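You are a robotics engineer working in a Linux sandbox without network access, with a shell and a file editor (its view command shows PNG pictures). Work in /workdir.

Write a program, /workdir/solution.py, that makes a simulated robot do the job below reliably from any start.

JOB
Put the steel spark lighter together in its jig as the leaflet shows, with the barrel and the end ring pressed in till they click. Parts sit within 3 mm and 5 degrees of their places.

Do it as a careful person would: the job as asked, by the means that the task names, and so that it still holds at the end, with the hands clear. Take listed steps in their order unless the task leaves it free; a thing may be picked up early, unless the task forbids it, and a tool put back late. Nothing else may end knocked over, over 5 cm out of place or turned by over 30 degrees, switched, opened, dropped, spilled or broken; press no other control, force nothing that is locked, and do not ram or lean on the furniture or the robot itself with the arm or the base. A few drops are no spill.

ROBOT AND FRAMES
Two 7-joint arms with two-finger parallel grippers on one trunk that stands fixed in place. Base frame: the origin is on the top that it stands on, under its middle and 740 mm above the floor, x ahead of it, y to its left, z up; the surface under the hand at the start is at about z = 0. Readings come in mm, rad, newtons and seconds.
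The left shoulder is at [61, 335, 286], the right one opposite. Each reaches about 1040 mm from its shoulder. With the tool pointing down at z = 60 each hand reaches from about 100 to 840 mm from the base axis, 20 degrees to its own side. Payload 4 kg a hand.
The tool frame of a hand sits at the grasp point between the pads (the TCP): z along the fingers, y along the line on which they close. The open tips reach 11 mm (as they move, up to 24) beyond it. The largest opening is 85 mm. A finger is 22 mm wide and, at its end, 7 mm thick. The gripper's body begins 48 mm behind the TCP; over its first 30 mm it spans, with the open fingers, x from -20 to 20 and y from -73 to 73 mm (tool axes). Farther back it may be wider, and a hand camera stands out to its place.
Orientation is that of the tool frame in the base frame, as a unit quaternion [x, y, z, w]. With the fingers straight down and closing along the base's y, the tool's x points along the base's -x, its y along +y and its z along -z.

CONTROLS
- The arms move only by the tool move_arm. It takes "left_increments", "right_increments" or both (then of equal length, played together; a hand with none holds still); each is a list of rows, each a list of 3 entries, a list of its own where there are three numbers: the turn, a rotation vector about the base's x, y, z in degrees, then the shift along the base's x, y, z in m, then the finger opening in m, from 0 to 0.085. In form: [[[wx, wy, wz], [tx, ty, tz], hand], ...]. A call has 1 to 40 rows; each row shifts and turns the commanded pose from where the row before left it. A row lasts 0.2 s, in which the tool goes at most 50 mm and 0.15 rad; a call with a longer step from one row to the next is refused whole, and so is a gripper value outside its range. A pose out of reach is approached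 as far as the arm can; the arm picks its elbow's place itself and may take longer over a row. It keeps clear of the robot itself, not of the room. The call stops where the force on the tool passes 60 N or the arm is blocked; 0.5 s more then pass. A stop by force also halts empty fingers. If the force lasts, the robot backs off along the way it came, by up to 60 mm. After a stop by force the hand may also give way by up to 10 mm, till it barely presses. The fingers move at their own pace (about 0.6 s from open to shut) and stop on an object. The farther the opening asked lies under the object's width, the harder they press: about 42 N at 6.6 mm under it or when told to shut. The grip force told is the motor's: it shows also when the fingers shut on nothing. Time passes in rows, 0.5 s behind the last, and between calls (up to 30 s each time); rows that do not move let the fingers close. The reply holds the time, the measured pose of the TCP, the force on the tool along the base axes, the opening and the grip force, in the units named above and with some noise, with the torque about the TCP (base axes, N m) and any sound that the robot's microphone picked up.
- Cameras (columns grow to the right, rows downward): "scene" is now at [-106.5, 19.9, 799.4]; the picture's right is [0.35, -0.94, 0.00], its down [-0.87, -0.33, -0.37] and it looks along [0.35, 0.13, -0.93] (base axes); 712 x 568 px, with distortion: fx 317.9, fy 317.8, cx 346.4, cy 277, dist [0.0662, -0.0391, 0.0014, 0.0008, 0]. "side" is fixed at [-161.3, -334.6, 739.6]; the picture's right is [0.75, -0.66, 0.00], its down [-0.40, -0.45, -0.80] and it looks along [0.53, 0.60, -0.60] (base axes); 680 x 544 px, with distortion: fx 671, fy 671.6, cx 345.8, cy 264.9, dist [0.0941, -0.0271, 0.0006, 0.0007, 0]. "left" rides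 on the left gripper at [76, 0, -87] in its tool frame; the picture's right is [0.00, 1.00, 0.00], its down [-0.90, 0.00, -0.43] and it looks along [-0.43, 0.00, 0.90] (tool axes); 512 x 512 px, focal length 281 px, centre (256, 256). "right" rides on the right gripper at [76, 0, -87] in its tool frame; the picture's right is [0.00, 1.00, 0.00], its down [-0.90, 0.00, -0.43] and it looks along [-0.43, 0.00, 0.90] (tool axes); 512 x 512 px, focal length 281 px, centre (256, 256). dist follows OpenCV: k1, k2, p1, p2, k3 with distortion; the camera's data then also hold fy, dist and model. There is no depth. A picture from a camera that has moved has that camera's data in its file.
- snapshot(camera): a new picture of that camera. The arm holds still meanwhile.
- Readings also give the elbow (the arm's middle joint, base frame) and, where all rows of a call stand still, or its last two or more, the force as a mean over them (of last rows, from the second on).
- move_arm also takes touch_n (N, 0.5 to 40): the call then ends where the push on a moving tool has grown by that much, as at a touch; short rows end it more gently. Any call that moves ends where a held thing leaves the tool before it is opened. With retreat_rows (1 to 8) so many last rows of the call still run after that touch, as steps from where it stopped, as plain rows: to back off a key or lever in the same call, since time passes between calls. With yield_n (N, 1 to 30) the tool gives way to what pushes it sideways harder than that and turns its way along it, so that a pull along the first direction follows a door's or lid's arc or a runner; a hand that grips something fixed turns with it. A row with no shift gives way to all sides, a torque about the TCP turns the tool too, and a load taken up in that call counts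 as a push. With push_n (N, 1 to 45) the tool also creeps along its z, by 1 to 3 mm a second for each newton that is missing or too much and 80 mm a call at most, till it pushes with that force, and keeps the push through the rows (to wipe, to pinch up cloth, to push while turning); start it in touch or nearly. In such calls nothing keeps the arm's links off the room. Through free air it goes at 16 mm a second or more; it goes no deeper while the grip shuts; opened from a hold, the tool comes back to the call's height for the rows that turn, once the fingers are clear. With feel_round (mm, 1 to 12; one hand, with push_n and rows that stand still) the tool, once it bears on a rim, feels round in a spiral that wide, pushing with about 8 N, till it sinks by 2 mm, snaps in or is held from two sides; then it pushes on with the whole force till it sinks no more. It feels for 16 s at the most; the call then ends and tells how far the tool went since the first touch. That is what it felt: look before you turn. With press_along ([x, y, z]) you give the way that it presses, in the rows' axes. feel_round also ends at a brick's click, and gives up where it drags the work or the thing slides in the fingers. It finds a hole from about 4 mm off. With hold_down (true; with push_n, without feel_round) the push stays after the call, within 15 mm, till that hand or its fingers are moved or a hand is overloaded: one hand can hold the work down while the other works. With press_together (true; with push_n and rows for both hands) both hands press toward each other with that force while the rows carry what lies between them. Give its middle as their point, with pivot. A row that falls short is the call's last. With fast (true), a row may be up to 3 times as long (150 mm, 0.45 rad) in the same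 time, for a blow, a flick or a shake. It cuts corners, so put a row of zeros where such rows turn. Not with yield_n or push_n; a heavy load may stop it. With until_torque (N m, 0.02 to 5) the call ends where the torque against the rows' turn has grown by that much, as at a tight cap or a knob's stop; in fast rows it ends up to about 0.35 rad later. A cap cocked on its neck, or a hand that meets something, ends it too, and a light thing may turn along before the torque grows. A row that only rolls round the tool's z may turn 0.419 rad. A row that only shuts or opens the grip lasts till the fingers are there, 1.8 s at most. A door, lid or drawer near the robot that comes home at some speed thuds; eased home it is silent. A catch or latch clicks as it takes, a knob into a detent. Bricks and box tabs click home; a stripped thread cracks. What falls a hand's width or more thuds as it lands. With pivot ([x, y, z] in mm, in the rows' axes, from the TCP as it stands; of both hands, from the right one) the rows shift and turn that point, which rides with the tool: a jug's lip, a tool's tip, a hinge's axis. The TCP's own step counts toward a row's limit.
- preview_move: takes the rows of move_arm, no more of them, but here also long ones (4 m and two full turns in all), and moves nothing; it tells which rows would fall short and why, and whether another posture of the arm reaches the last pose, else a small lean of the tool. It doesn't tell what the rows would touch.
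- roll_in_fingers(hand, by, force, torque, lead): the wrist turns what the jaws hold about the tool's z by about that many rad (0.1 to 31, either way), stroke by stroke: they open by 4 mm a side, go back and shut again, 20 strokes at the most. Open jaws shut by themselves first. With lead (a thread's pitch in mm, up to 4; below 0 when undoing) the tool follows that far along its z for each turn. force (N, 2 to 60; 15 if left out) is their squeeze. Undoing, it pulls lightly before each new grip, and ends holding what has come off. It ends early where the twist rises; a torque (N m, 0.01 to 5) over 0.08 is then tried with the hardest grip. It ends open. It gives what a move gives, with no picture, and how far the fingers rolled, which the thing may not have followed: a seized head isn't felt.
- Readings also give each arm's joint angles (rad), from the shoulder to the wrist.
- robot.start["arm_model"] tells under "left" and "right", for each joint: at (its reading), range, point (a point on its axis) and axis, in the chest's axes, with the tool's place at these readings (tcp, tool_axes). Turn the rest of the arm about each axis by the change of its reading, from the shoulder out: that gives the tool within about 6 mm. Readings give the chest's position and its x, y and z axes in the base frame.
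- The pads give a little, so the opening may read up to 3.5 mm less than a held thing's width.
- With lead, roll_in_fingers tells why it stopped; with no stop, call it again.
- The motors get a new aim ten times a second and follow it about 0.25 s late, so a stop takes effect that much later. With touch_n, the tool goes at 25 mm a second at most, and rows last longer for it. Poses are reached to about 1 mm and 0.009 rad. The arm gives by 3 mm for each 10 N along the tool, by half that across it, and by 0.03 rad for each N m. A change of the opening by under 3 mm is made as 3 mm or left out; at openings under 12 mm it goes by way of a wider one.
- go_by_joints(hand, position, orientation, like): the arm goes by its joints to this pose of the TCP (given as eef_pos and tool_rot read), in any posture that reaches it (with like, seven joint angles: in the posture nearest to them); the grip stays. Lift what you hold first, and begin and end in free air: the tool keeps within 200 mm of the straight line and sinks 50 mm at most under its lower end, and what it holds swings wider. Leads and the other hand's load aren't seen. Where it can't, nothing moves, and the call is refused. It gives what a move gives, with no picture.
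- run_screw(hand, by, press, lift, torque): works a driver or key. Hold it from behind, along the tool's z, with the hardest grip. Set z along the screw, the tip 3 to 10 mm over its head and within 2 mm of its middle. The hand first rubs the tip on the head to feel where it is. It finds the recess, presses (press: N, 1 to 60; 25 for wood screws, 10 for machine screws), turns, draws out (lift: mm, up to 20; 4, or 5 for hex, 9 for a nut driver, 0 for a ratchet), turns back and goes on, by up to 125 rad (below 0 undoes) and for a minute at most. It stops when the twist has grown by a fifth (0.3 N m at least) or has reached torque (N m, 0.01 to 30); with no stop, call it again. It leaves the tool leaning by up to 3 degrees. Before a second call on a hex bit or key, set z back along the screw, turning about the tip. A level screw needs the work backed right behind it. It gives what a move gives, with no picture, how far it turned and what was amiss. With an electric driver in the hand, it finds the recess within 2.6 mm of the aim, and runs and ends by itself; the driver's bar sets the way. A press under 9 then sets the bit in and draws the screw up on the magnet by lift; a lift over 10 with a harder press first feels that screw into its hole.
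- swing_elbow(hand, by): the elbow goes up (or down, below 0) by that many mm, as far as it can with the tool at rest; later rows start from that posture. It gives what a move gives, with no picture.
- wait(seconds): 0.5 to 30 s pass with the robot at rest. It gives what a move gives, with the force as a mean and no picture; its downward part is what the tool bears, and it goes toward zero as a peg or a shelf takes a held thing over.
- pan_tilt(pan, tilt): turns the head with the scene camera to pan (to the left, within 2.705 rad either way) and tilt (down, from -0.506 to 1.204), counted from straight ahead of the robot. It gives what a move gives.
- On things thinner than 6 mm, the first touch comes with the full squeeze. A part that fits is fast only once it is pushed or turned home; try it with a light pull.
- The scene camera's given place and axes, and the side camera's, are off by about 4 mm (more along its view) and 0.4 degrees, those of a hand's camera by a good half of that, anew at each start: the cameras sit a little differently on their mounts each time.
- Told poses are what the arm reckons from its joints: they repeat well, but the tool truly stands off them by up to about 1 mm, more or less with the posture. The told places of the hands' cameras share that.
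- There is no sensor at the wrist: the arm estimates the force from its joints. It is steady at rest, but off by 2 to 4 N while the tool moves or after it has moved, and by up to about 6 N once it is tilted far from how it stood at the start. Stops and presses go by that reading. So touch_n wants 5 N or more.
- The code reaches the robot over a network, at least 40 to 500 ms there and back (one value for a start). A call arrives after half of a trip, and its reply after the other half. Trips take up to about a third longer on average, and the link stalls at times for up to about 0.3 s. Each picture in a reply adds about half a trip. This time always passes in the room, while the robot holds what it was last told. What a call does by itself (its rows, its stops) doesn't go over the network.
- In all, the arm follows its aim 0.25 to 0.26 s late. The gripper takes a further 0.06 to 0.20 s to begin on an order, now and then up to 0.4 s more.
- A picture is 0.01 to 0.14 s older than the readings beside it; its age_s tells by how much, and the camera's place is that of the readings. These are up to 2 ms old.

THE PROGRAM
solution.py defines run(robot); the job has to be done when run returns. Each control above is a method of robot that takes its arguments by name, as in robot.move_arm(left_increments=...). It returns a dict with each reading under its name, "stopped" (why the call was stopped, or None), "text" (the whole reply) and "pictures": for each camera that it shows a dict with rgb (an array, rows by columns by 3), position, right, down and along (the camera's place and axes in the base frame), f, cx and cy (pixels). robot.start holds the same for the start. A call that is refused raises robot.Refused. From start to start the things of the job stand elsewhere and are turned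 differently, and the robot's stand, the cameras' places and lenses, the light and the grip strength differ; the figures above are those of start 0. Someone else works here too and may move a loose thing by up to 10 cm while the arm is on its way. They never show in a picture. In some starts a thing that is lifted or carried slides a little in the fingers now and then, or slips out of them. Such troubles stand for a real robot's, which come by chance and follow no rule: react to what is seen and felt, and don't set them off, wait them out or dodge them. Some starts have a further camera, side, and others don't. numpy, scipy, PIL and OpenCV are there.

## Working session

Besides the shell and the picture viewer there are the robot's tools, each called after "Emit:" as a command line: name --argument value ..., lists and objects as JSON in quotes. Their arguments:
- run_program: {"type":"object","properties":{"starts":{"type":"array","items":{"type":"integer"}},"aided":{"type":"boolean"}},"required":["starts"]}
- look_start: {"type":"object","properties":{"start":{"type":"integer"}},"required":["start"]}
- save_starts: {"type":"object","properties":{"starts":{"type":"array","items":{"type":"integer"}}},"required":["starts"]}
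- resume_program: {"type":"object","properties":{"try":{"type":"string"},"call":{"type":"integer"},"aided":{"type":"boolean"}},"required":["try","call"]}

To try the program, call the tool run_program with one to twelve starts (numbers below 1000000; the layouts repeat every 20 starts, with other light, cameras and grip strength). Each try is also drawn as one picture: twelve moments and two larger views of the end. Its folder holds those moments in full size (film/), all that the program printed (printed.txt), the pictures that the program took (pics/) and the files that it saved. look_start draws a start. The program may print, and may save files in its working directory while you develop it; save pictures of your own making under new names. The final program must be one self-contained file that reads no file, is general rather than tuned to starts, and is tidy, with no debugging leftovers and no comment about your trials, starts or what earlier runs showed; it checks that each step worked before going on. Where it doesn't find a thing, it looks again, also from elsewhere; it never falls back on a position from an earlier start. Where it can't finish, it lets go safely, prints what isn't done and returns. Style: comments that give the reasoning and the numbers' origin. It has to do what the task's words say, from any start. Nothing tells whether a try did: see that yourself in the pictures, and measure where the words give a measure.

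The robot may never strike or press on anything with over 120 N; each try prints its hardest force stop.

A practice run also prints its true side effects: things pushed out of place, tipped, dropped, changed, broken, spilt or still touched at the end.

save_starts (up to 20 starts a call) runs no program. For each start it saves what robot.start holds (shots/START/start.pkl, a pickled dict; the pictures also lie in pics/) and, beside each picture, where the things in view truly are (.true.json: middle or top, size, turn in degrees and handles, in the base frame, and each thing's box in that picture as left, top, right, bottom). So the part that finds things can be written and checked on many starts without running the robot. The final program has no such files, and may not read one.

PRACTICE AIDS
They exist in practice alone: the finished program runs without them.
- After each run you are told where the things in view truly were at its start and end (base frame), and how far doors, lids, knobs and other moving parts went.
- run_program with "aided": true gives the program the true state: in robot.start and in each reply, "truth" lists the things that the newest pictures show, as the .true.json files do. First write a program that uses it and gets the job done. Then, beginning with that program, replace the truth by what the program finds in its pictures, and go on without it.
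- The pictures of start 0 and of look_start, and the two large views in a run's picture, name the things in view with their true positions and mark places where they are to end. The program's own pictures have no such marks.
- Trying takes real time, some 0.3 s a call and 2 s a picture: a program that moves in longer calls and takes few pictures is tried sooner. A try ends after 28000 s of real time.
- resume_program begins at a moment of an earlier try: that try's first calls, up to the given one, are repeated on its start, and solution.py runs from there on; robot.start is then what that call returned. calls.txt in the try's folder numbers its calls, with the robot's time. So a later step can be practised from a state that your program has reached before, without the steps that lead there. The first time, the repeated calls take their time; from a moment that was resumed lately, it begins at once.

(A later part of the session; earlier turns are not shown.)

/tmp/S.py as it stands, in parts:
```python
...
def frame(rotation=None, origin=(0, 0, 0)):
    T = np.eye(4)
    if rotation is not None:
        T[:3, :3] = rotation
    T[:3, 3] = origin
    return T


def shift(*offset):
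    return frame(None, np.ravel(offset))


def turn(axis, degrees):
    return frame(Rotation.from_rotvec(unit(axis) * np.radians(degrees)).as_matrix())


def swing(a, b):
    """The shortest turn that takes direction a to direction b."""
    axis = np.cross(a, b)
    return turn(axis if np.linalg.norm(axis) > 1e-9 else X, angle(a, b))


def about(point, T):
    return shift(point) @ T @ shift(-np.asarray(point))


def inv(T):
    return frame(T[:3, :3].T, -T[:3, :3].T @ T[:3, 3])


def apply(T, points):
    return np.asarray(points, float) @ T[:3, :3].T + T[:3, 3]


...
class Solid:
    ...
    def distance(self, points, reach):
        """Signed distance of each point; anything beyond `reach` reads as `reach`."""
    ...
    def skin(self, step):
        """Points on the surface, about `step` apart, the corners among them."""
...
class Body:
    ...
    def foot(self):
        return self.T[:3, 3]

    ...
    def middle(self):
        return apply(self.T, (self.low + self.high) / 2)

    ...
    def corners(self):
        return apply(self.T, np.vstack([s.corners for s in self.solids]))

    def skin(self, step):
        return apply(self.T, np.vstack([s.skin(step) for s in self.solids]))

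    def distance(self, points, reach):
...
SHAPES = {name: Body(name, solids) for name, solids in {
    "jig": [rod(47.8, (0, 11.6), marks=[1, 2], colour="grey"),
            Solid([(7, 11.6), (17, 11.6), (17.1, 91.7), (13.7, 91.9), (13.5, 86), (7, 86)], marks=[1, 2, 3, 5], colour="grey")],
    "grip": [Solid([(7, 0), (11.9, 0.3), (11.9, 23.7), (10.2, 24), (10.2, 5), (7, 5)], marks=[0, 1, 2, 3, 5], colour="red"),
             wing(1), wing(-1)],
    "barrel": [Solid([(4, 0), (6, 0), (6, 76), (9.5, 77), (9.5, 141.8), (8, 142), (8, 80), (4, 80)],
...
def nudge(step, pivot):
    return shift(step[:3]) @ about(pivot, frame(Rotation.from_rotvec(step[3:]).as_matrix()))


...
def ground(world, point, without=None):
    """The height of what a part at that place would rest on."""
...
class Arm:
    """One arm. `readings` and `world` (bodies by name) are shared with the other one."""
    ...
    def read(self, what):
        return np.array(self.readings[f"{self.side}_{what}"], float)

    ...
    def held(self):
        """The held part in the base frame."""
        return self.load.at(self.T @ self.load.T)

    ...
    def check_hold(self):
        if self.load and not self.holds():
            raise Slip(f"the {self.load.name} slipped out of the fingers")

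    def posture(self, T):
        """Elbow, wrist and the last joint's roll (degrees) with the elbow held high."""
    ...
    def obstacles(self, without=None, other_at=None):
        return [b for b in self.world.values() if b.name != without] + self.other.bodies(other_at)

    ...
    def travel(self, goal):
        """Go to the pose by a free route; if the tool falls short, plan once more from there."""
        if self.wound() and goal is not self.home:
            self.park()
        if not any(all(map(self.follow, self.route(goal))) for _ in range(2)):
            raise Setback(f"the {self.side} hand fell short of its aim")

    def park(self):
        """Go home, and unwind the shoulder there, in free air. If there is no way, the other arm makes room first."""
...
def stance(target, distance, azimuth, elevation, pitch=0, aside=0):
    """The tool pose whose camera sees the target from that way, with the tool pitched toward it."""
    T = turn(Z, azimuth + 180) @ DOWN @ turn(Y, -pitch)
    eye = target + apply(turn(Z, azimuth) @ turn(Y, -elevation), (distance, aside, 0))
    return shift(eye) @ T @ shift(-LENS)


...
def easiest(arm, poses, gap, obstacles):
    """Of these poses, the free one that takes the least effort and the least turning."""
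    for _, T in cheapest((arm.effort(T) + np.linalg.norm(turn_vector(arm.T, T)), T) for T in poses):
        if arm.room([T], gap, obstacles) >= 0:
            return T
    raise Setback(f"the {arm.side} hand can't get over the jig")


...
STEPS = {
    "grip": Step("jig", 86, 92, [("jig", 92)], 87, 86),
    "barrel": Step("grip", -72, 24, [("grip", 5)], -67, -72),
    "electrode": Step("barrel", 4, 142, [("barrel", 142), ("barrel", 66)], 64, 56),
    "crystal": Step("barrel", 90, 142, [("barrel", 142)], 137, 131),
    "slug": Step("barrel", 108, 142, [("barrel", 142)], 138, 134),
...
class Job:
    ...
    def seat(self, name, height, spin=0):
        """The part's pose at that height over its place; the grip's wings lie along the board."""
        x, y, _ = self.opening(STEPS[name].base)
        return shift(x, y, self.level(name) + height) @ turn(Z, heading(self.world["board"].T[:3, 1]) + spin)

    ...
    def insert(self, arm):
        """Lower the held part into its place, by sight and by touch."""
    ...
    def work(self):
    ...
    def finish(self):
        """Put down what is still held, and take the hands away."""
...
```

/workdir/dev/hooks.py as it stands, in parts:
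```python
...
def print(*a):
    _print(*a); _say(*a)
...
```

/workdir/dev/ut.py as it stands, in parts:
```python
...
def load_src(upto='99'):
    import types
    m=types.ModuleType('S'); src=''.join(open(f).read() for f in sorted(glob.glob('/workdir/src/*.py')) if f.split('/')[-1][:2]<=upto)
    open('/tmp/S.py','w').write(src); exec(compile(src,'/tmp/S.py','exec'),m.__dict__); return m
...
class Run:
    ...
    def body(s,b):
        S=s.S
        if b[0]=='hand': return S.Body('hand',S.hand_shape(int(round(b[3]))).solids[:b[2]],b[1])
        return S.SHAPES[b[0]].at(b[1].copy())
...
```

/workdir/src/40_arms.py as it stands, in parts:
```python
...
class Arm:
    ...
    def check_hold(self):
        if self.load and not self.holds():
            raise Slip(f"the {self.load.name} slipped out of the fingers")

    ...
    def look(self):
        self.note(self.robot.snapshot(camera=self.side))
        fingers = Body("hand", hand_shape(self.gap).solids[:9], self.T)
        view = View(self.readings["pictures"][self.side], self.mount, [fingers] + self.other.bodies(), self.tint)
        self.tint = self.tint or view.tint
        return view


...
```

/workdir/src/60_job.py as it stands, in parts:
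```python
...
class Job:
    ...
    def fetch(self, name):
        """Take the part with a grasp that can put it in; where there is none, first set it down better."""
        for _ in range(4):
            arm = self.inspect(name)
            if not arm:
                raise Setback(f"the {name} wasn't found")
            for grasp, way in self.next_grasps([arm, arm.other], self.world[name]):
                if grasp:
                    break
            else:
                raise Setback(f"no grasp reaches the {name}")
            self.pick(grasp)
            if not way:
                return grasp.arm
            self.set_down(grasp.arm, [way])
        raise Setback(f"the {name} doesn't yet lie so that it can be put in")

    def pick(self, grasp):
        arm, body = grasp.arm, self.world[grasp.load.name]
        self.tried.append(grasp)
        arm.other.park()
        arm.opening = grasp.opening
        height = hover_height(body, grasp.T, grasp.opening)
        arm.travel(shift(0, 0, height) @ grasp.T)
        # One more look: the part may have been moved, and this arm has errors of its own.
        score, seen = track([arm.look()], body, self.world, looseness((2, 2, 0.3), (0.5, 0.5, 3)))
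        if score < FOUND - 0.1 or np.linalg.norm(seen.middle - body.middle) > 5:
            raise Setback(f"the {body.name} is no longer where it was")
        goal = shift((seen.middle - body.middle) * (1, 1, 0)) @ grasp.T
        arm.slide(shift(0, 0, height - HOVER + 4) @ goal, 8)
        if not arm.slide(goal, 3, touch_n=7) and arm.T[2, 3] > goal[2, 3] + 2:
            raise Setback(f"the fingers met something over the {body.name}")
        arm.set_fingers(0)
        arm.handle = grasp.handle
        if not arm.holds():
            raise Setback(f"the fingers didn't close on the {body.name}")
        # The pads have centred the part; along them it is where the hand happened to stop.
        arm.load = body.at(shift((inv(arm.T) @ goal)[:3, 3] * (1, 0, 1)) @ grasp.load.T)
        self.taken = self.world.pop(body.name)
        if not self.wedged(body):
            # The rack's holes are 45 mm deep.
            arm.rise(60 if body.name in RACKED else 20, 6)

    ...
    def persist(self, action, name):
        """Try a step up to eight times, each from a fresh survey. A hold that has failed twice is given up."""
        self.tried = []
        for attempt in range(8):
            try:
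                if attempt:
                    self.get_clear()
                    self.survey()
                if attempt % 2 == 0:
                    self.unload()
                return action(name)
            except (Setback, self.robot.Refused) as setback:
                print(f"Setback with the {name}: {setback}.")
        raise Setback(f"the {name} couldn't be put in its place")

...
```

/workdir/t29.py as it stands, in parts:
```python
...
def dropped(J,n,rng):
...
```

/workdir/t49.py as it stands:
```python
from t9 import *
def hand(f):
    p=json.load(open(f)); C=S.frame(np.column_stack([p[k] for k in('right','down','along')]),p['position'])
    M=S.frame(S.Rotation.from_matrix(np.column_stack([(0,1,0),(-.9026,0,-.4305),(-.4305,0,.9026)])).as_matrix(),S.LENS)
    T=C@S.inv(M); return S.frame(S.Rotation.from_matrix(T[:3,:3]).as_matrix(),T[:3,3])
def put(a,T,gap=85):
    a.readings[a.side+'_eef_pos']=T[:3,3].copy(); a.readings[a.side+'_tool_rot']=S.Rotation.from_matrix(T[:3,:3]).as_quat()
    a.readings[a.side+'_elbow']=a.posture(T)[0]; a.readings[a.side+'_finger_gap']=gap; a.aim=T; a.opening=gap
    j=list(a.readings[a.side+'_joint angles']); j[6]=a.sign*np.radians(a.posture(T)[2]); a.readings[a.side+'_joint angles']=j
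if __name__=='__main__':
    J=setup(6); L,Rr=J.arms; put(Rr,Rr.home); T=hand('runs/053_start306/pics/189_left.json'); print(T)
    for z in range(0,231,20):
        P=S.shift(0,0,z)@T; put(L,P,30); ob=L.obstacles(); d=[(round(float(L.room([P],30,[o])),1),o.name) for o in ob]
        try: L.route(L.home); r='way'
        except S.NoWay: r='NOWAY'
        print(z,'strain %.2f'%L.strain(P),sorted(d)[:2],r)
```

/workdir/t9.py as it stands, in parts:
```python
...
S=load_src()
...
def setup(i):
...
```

```bash
cd /workdir; cat > dev/kin.py <<'EOF'
"""The whole job on a kinematic stand-in, with moved and dropped parts: kin.py seed n"""
import sys,os; sys.path.insert(0,'/workdir')
from t29 import *
from t49 import put
import traceback
PM,PS=float(os.environ.get('PM',.3)),float(os.environ.get('PS',.06))
G={}
def noisy(b):
    rng=G['rng']; lying=4<b.tilt<176
    return b.at(S.nudge(np.r_[rng.normal(0,.6,3),np.radians(rng.normal(0,1,3)*((1,1,1) if lying else (.2,.2,1)))],b.middle)@b.T)
def setpose(a,T,roll):
    T=S.frame(S.Rotation.from_matrix(T[:3,:3]).as_matrix(),T[:3,3]); r=a.readings; e,w,_=a.posture(T)
    r[a.side+'_eef_pos']=T[:3,3].copy(); r[a.side+'_tool_rot']=S.Rotation.from_matrix(T[:3,:3]).as_quat()
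    r[a.side+'_elbow']=S.apply(S.about(a.shoulder,S.turn(w-a.shoulder,G['rng'].uniform(-11,11))),e)
    r[a.side+'_joint angles']=[0,.1,0,0,0,0,a.sign*np.radians(roll)]; a.aim=T
def fall(J,name,at):
    class F: pass
    f=F(); f.world={k:v for k,v in J.world.items() if k not in G['truth']}; f.world.update({k:v for k,v in G['truth'].items() if k not in J.placed})
    for _ in range(50):
        f.world[name]=S.SHAPES[name].at(S.shift(at[0],at[1],0)); r=dropped(f,name,G['rng'])
        if r and r[0].middle[0]>125 and S.apply(S.inv(J.world['leaflet'].T),r[0].middle)[0]<0: return r[0]
        at=at+(J.world['board'].foot-at)*.15
def play(a,poses,rest=0,**o):
    J,rng=G['J'],G['rng']; poses=[a.aim]+list(poses); slip=a.load is not None and G.get('travel') and G['slips']<3 and rng.random()<PS
    if slip: poses=poses[:rng.integers(1,len(poses)+1)]
    roll=a.sign*np.degrees(a.read('joint angles')[6])
    for T in poses: roll+=S.wrap(a.posture(T)[2]-roll)
    if abs(roll)>178: G['log'].append('ROLL%.0f'%roll)
    setpose(a,poses[-1],roll); G['calls']+=1
    if a.opening: a.readings[a.side+'_finger_gap']=a.opening
    elif G.get('closing') or a.load: a.readings[a.side+'_finger_gap']=G.get('closing') or a.width
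    else: a.readings[a.side+'_finger_gap']=0
    if slip:
        G['slips']+=1; b=G['truth'][a.load.name]=fall(J,a.load.name,a.held.middle); a.readings[a.side+'_finger_gap']=0
        G['log'].append('slip %s@%s/%.0f'%(b.name,b.middle.round(0),b.tilt))
    a.readings['stopped']=None; a.check_hold(); return True
S.Arm.play=play; S.Arm.look=lambda a:None
def wrap(cls,name,before=None,after=None):
    f=getattr(cls,name)
    def g(s,*a,**k):
        if before: before(s,*a)
        try: return f(s,*a,**k)
        finally:
            if after: after(s,*a)
    setattr(cls,name,g)
wrap(S.Arm,'follow',lambda *a:G.update(travel=1),lambda *a:G.update(travel=0))
wrap(S.Job,'pick',lambda j,g:G.update(closing=g.handle.width),lambda *a:G.update(closing=0))
def landed(j,arm,ways):
    for n in G['truth']:
        if n==j.taken.name and not arm.load and n in j.world:
            o=j.world[n].at(j.world[n].T.copy())
            if n=='grip' and 80<o.tilt<100:
                s=np.degrees(np.arcsin(o.T[2,0])); o.T=o.T@S.turn(S.Z,(11*np.sign(s or 1)-s)*np.sign(o.T[2,1]))
            if n=='ring' and 80<o.tilt<110: o.T=S.about(o.middle,S.swing(o.axis,o.axis*(1,1,0)))@o.T
            o.T[2,3]+=11-o.corners[:,2].min(); G['truth'][n]=o; G['log'].append('down')
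wrap(S.Job,'set_down',None,landed)
def track(views,body,world,prior=None):
    J,rng,n=G['J'],G['rng'],body.name; t=G['truth'][n]
    if prior is not None and n not in S.RACKED and t.tilt<4 and G['moves']<3 and rng.random()<PM:
        others=[b for k,b in {**world,**G['truth']}.items() if k not in(n,'table') and (k not in J.placed or k in world)]
        for _ in range(60):
            d=S.apply(S.turn(S.Z,rng.uniform(0,360)),(rng.uniform(40,100),0,0)); o=t.at(S.shift(d)@t.T); o.T[2,3]=S.ground(world,o.foot)
            if o.foot[2]<12 and o.foot[0]>135 and S.apply(S.inv(world['leaflet'].T),o.middle)[0]<0 and all(b.distance(o.skin(3),9).min()>(-.1 if b.name=='board' else 8) for b in others):
                t=G['truth'][n]=o; G['moves']+=1; G['log'].append('move %s@%s'%(n,o.middle.round(0))); break
    return 1.6,noisy(t)
S.track=track; S.either_way_up=lambda v,b,w:b
def find(j,views,name,avoid=()):
    if name!='jig': j.world[name]=noisy(G['truth'][name])
    return True
S.Job.find=find; S.Job.neighbours_stayed=lambda *a:True; S.Job.heard_click=lambda j:True
S.Job.sight=lambda j,arm,fresh=None,first=False:(arm.check_hold(),{n:1 for n in ['jig',*S.STEPS]})[1]
def sits(j,arm,name,within): j.world[name]=S.SHAPES[name].at(j.seat(name,S.STEPS[name].seat)); return True
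S.Job.sits=sits
def shows(j,arm,name):
    arm.other.park(); arm.opening,barrel=85,j.world['barrel']
    arm.travel(S.easiest(arm,[S.stance(barrel.top,135,az,90) for az in S.ROUND],85,arm.obstacles())); return True
S.Job.shows_in_barrel=shows; S.Job.prepare=lambda j:None
S.print=lambda t:G['log'].append(t.replace('Setback with the ','!').replace('is no longer where it was','moved').replace('slipped out of the fingers','slipped'))
def one(seed):
    rng=np.random.default_rng(seed); J=setup(seed%20); t=time.time()
    J.robot.Refused=type('R',(Exception,),{}); J.robot.swing_elbow=lambda **k:{'text':'','stopped':None}
    G.clear(); G.update(J=J,rng=rng,log=[],slips=0,moves=0,calls=0,truth={n:J.world[n].at(J.world[n].T.copy()) for n in S.STEPS})
    for a in J.arms: setpose(a,a.home,a.posture(a.home)[2]); a.readings[a.side+'_finger_gap']=85
    try: J.work(); res='ok'
    except S.Setback as e: res='FAIL'; pickle.dump(({n:b.T for n,b in J.world.items()},{k:v for k,v in J.readings.items() if k!='pictures'},J.placed,[(a.load and (a.load.name,a.load.T),a.handle and tuple(a.handle)) for a in J.arms]),open(f'/tmp/kin{seed}.pkl','wb'))
    except Exception: res='CRASH '+traceback.format_exc()
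    J.finish(); L=G['log']
    L=[x for i,x in enumerate(L) if not x.endswith(('moved.','slipped.'))]
    L=[f'{k} x{len(list(g))}' for k,g in itertools.groupby(L)]
    print(seed,res,f't{time.time()-t:.0f} c{G["calls"]}','; '.join(L).replace(' x1',''),flush=True)
if __name__=='__main__':
    for s in (map(int,os.environ['SEEDS'].split()) if 'SEEDS' in os.environ else range(int(sys.argv[1]),int(sys.argv[1])+int(sys.argv[2]))): one(s)
EOF
(OMP_NUM_THREADS=1 timeout 560 python dev/kin.py 0 10 > /tmp/a.txt 2>&1 &); OMP_NUM_THREADS=1 timeout 560 python dev/kin.py 10 10 > /tmp/b.txt 2>&1; cat /tmp/a.txt /tmp/b.txt | cut -c1-420
```

```text
0 ok t37 c238 move grip@[213. 349.  23.]; !grip: the right hand has no free way. x3; slip grip@[227. 159.  23.]/0; slip crystal@[300. 165.  29.]/90
1 ok t42 c222 ROLL-195; ROLL-326; ROLL-396; ROLL-337; ROLL-280; ROLL-223; move crystal@[467. 151.  20.]; move slug@[ 443. -278.    7.]; move slug@[ 455. -231.   18.]
2 ok t36 c221 move crystal@[192.  -6.  20.]; move slug@[432.  42.   7.]; move plunger@[400. 195.  38.]
3 ok t124 c239 down; slip ring@[327.  67.  17.]/180; down
4 ok t27 c184 
5 ok t43 c245 slip crystal@[240. -16.  18.]/90; slip crystal@[239. -59.  20.]/0; slip crystal@[268.  12.  29.]/90; move slug@[ 400. -161.   18.]
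10 ok t41 c215 move grip@[359.  82.  23.]
11 ok t36 c214 slip plunger@[345. -51.  18.]/90; move ring@[191. -42.   6.]
12 ok t26 c198 slip ring@[ 257. -332.   12.]/90
13 ok t28 c192 
14 ok t29 c201 move grip@[295. -31.  23.]; move grip@[319.   6.  23.]
15 ok t29 c219 move plunger@[306. -27.  38.]; move plunger@[260. -74.  38.]; slip ring@[322. -70.  23.]/90
16 ok t32 c214 move grip@[275. 284.  23.]; move crystal@[386. 200.  20.]; move slug@[410.   8.  18.]
17 ok t42 c215 move grip@[468. 151.  23.]; move slug@[296. -74.  18.]; move plunger@[ 440. -130.   38.]
18 ok t29 c193 move crystal@[ 276. -250.   20.]
19 ok t23 c189 move plunger@[ 375. -155.   38.]; move plunger@[ 362. -215.   38.]
```

```bash
cd /workdir && wc -l src/*.py && cat src/40_arms.py
```

```text
  226 src/10_geometry.py
   71 src/20_shapes.py
  227 src/30_fit.py
  221 src/35_find.py
  302 src/40_arms.py
  253 src/50_grasp.py
  637 src/60_job.py
 1937 total


# --------------------------------------------------------------------------
# Arms: reach, routes and moves
# --------------------------------------------------------------------------

class Setback(Exception):
    """A step didn't work out; the message says what was seen or felt."""


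class NoWay(Setback):
    """No free route was found, so nothing has moved."""


class Slip(Setback):
    """The held part has left the fingers."""


# Link lengths from the robot's arm model; a link is at most 50 mm in radius.
UPPER_ARM, FOREARM, WRIST, LINK_RADIUS = 421, 314, 309.5, 50
# The least gap (mm) kept from each thing: about twice the error of its place.
MARGINS = {"table": 1, "board": 1, "leaflet": 2.5, "wall": 5, "robot": 15, "hand": 15, "link": 15}
PART_MARGIN = 1.2
# Routes keep this much more, and stay above the tallest loose part (the plunger
# on the board, 64 mm), in case someone has put it elsewhere.
ROUTE_ROOM, ROUTE_FLOOR = 12, 75
# A shelf hangs over the table, with brackets down to 710 mm. With the TCP under this
# height the wrist stays below them; the elbow can't reach that high so far ahead.
CEILING = 350
# A route's ends are lifted, or an empty hand is drawn back along its fingers: (up, back).
# Its middle may bow out: upward, away from the robot or toward it.
ENDS = [(up, 0) for up in (0, 20, 45, 75, 110, 150, 200, 260)] + [(0, 80), (0, 150), (60, 150)]
BOWS = ((0, 0, 0), (0, 0, 70), (90, 0, 0), (-70, 0, 0), (90, 0, 70))
# The joint angles at home with the elbow upright; the two arms count them mirrored.
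HOME_JOINTS = np.radians([4, 5, 45, 97, -4, 79, 41]).tolist()


def cheapest(options):
    """The options whose first entry, their cost, is finite, in order."""
    return sorted((o for o in options if o[0] < np.inf), key=lambda o: o[0])


def eased(A, B, spin, mm, bow=(0, 0, 0), stretch=(0, 1)):
    """Poses from A to B that start and end slowly, with steps of at most mm and 8 degrees.

    The tool's axis swings the short way while the tool spins about it by `spin`.
    The way's middle lies off the straight line by `bow`; `stretch` picks a part of the way.
    """
    tilt = Rotation.from_matrix(swing(A[:3, 2], B[:3, 2])[:3, :3]).as_rotvec()
    line, arch = (B - A)[:3, 3], 4 * np.array(bow)
    length = max(np.linalg.norm(line + arch), np.linalg.norm(line - arch))
    rows = max(length / mm, np.hypot(np.degrees(np.linalg.norm(tilt)), spin) / 8) * (stretch[1] - stretch[0])
    n = int(np.ceil(rows)) + 2
    speeds = np.r_[0.35, 0.7, np.ones(max(n - 3, 0)), 0.7, 0.35] if rows > 1 else np.ones(1)
    return [frame(Rotation.from_rotvec(s * tilt).as_matrix() @ A[:3, :3], A[:3, 3] + s * line + s * (1 - s) * arch)
            @ turn(Z, s * spin) for s in np.interp(np.cumsum(speeds), (0, speeds.sum()), stretch)]


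def clearances(poses, points, obstacles, reach):
    """For each pose, what the points have left over the obstacles' margins, `reach` at the most."""
    points = np.vstack([apply(T, points) for T in poses])
    least = np.full(len(points), float(reach))
    for body in obstacles:
        margin = MARGINS.get(body.name, PART_MARGIN)
        least = np.minimum(least, body.distance(points, reach + margin) - margin)
    return least.reshape(len(poses), -1).min(1)


class Arm:
    """One arm. `readings` and `world` (bodies by name) are shared with the other one."""

    def __init__(self, robot, side, readings, world):
        self.robot, self.side, self.readings, self.world = robot, side, readings, world
        self.sign = 1 if side == "left" else -1
        self.shoulder = np.array([60.0, 330 * self.sign, 286])
        # Out to the side, where the hand is clear of the board and of the other arm's work.
        self.home = shift(340, 530 * self.sign, 310) @ turn(Z, 180) @ DOWN
        self.other = None
        self.opening = 85          # the opening last asked for
        self.load = None           # the held part, in the tool frame
        self.handle = None         # where the pads bear on it
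        self.mount = np.eye(4)     # from the camera's told pose to its true one
        self.tint = None           # the board's colour in its first picture
        self.aim = self.T          # the pose last asked for

    def read(self, what):
        return np.array(self.readings[f"{self.side}_{what}"], float)

    @property
    def T(self):
        return frame(Rotation.from_quat(self.read("tool_rot")).as_matrix(), self.read("eef_pos"))

    @property
    def gap(self):
        return int(np.clip(np.round(self.read("finger_gap")), 0, 85))

    @property
    def held(self):
        """The held part in the base frame."""
        return self.load.at(self.T @ self.load.T)

    @property
    def width(self):
        return self.handle.width

    def holds(self):
        """Whether the gap is about the part's width."""
        return -self.handle.give < self.read("finger_gap") - self.width < 2.5

    def check_hold(self):
        if self.load and not self.holds():
            raise Slip(f"the {self.load.name} slipped out of the fingers")

    def posture(self, T):
        """Elbow, wrist and the last joint's roll (degrees) with the elbow held high."""
        wrist = apply(T, (0, 0, -WRIST))
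        span, line = np.linalg.norm(wrist - self.shoulder), unit(wrist - self.shoulder)
        along = np.clip((span ** 2 + UPPER_ARM ** 2 - FOREARM ** 2) / (2 * span), -UPPER_ARM, UPPER_ARM)
        elbow = self.shoulder + along * line + np.sqrt(UPPER_ARM ** 2 - along ** 2) * unit(Z - line[2] * line)
        hinge = np.cross(wrist - elbow, T[:3, 2]) @ T[:3, :3]
        return elbow, wrist, float(np.degrees(np.arctan2(-hinge[0], -hinge[1])))

    def strain(self, T):
        """0 in an easy posture, rising to 1 a little short of the joints' ends."""
        elbow, wrist, roll = self.posture(T)
        span, bend = np.linalg.norm(wrist - self.shoulder), angle(wrist - elbow, T[:3, 2])
        twist = angle(np.cross(elbow - self.shoulder, wrist - elbow), np.cross(wrist - elbow, T[:3, 2]))
        # The joints allow spans of 262 to 722 mm, a bend of 117 and a roll of 175
        # degrees; with the wrist nearly straight, its joints would whip round.
        # The roll bars no route, since a route's spin always leads away from its ends.
        return max(0, (span - 640) / 65, (330 - span) / 50, (bend - 98) / 12, (45 - bend) / 20,
                   (twist - 70) / 40, min((abs(roll) - 125) / 38, 1.05))

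    def effort(self, *poses):
        """The cost of working at these poses; infinite if one of them is out of reach."""
        strain = max(self.strain(T) for T in poses)
        _, wrist, roll = self.posture(poses[0])
        # With the wrist near the shoulder, or beside the mast, a small move swings the elbow far round.
        cramped = max(0, 420 - np.linalg.norm(wrist - self.shoulder)) / 50 + max(0, 180 - wrist[0]) / 60
        return np.inf if strain > 1 else 2 * strain ** 2 + abs(roll) / 300 + cramped

    def bodies(self, T=None):
        """The arm as an obstacle for the other one: as it stands, or at the pose T."""
        elbow, T, gap = (self.read("elbow"), self.T, self.gap) if T is None else (self.posture(T)[0], T, 85)
        joints = [self.shoulder, elbow, apply(T, (0, 0, -WRIST))]
        links = [Body("link", [rod(LINK_RADIUS, (-30, np.linalg.norm(b - a) + 30))], shift(a) @ swing(Z, b - a))
                 for a, b in zip(joints, joints[1:])]
        return links + [hand_shape(gap).at(T)]

    def obstacles(self, without=None, other_at=None):
        return [b for b in self.world.values() if b.name != without] + self.other.bodies(other_at)

    def points(self, gap, load=None):
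        return hand_points(gap) if load is None else np.vstack([hand_points(gap), load.skin(6)])

    def room(self, poses, gap, obstacles, load=None):
        """What the arm has left over the margins at the tightest of the poses."""
        joints = [self.posture(T)[:2] for T in poses]
        bones = np.vstack([np.vstack([np.linspace(self.shoulder, e, 9)[4:], np.linspace(e, w, 9)]) for e, w in joints])
        tall = [b for b in obstacles if b.name in MARGINS]
        least = clearances([np.eye(4)], bones, tall, LINK_RADIUS + ROUTE_ROOM)[0] - LINK_RADIUS
        return least if least < -5 else min(least, clearances(poses, self.points(gap, load), obstacles, ROUTE_ROOM).min())

    def note(self, reply):
        """Take in a reply. False if its call ended early."""
        self.readings.update(reply)
        self.readings["sounds"] += [line for line in reply["text"].splitlines() if line.startswith("heard")]
        return not reply["stopped"] and "out of reach" not in reply["text"]

    def play(self, poses, rest=0, **options):
        """Run the poses as rows. False if the call ended early."""
        poses = [self.aim] + list(poses)
        poses += poses[-1:] * rest
        rows = [[np.degrees(turn_vector(A, B)).tolist(), ((B - A)[:3, 3] / 1000).tolist(), self.opening / 1000]
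                for A, B in zip(poses, poses[1:])]
        whole = all(self.note(self.robot.move_arm(**{self.side + "_increments": rows[i:i + 40]}, **options))
                    for i in range(0, len(rows), 40))
        # Friction makes the tool hunt round its aim by about 0.4 mm and 0.2 degrees.
        # That is averaged out; a bigger miss means that the robot has changed the aim.
        miss = np.r_[(self.T - poses[-1])[:3, 3], turn_vector(poses[-1], self.T)]
        hunting = np.repeat([np.linalg.norm(miss[:3]) < 1.6, np.linalg.norm(miss[3:]) < 0.015], 3)
        self.aim = nudge(miss * np.where(hunting, 0.25, 1), poses[-1][:3, 3]) @ poses[-1]
        self.check_hold()
        return whole

    def slide(self, goal, mm=15, **options):
        """Go straight to a pose nearby, in rows of that length."""
        left = inv(swing(self.aim[:3, 2], goal[:3, 2]) @ self.aim) @ goal
        return self.play(eased(self.aim, goal, heading(left[:3, 0]), mm), **options)

    def rise(self, height, mm=15):
        return self.slide(shift(0, 0, height) @ self.aim, mm)

    def set_fingers(self, opening):
        self.opening = opening
        self.play([], rest=3)

    def settle(self, goal, point, within):
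        """Come down the last 2 mm anew, a few times at most, till `point` (tool frame) is that near sideways."""
        for _ in range(3):
            if np.linalg.norm((apply(goal, point) - apply(self.T, point))[:2]) < within:
                break
            self.play([shift(0, 0, z) @ goal for z in (2, 2, 1.3, 0.6, 0)], touch_n=6)

    def spin_to(self, goal):
        """The spin about the tool's axis that leads to the goal and keeps the last joint between its ends."""
        roll, joint = self.posture(self.aim)[2], self.sign * np.degrees(self.read("joint angles")[6])
        swung = frame((swing(self.aim[:3, 2], goal[:3, 2]) @ self.aim)[:3, :3], goal[:3, 3])
        return self.posture(goal)[2] - (joint + wrap(roll - joint) + wrap(self.posture(swung)[2] - roll))

    def route(self, goal):
        """The stages of the shortest free way: straight out, across (bowed if need be) and straight in."""
        spin, obstacles = self.spin_to(goal), self.obstacles()
        # Empty fingers change their gap on the way.
        gaps = {self.gap} if self.load else {self.gap, self.opening}
        local, mm = self.points(min(gaps), self.load), 25 if self.load else 45

        def spare(poses):
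            if any(T[2, 3] > CEILING or apply(T, local)[:, 2].min() < ROUTE_FLOOR or self.strain(T) > 1.3 for T in poses):
                return -np.inf
            return min(self.room(poses, gap, obstacles, self.load) for gap in gaps)

        def ends(end, gap, least):
            for up, back in ENDS:
                T = shift(0, 0, up) @ end @ shift(0, 0, -back)
                if not (back and self.load) and (room := spare([T])) >= 0:
                    if self.room(eased(T, end, 0, 12), gap, obstacles, self.load) >= least:
                        yield up + 2 * back, T, room

        # A hand that starts within a margin may leave it, but mustn't go deeper.
        starts = ends(self.aim, self.gap, min(0, self.room([self.aim], self.gap, obstacles, self.load) - 1))
        goals = ends(goal, self.gap if self.load else self.opening, 0)
        ways = [(a + b + 4 * np.linalg.norm(bow), min(room_a, room_b), A, B, bow)
                for (a, A, room_a), (b, B, room_b), bow in itertools.product(starts, goals, BOWS)]
        best, way = -1, None
        for _, most, A, B, bow in cheapest(ways):
            # A longer way has to gain a millimetre.
            if most >= best + 1 and (room := spare(eased(A, B, spin, 15, bow))) >= best + 1:
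                best, way = min(room, most), (A, B, bow)
        if not way:
            raise NoWay(f"the {self.side} hand has no free way")
        A, B, bow = way
        # The elbow sinks sideways by about half the tool's turn, so a stage turns by 60 degrees at the most.
        cuts = np.linspace(0, 1, 2 + int(np.hypot(spin, angle(A[:3, 2], B[:3, 2])) / 60))
        stages = [eased(A, B, spin, mm, bow, stretch) for stretch in zip(cuts, cuts[1:])]
        stages[0] = eased(self.aim, A, 0, mm) + stages[0]
        stages[-1] += eased(B, goal, 0, mm)
        return stages

    def wound(self):
        """Whether the elbow has gone round behind the shoulder, so that reaching ahead may run the first joint into its end.

        That is put right only with an empty hand, since it swings a held part about.
        """
        first, second = np.degrees(self.read("joint angles")[:2])
        return second < -5 and abs(first) > 60 and not self.load

    def follow(self, stage):
        """Run a stage of a route, and raise the elbow again. False if the tool fell short."""
        arrived = self.play(stage)
        if self.readings["stopped"]:
            raise Setback(f"on its way the arm was {self.readings['stopped']}")
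        sag = self.posture(self.T)[0][2] - self.read("elbow")[2]
        if sag > 15:
            self.note(self.robot.swing_elbow(hand=self.side, by=float(min(sag, 400))))
        return arrived and np.linalg.norm((self.T - stage[-1])[:3, 3]) < 8

    def travel(self, goal):
        """Go to the pose by a free route; if the tool falls short, plan once more from there."""
        if self.wound() and goal is not self.home:
            self.park()
        if not any(all(map(self.follow, self.route(goal))) for _ in range(2)):
            raise Setback(f"the {self.side} hand fell short of its aim")

    def park(self):
        """Go home, and unwind the shoulder there, in free air. If there is no way, the other arm makes room first."""
        if np.linalg.norm((self.T - self.home)[:3, 3]) > 10:
            try:
                self.travel(self.home)
            except NoWay:
                self.other.travel(self.other.home)
                self.travel(self.home)
        if self.wound():
            # If that is refused, nothing has moved, and most places are still in reach.
            with contextlib.suppress(self.robot.Refused):
                self.note(self.robot.go_by_joints(hand=self.side, position=self.home[:3, 3].tolist(), like=HOME_JOINTS,
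                                                  orientation=Rotation.from_matrix(self.home[:3, :3]).as_quat().tolist()))
            self.aim = self.T

    def look(self):
        self.note(self.robot.snapshot(camera=self.side))
        fingers = Body("hand", hand_shape(self.gap).solids[:9], self.T)
        view = View(self.readings["pictures"][self.side], self.mount, [fingers] + self.other.bodies(), self.tint)
        self.tint = self.tint or view.tint
        return view


def stance(target, distance, azimuth, elevation, pitch=0, aside=0):
    """The tool pose whose camera sees the target from that way, with the tool pitched toward it."""
    T = turn(Z, azimuth + 180) @ DOWN @ turn(Y, -pitch)
    eye = target + apply(turn(Z, azimuth) @ turn(Y, -elevation), (distance, aside, 0))
    return shift(eye) @ T @ shift(-LENS)
```

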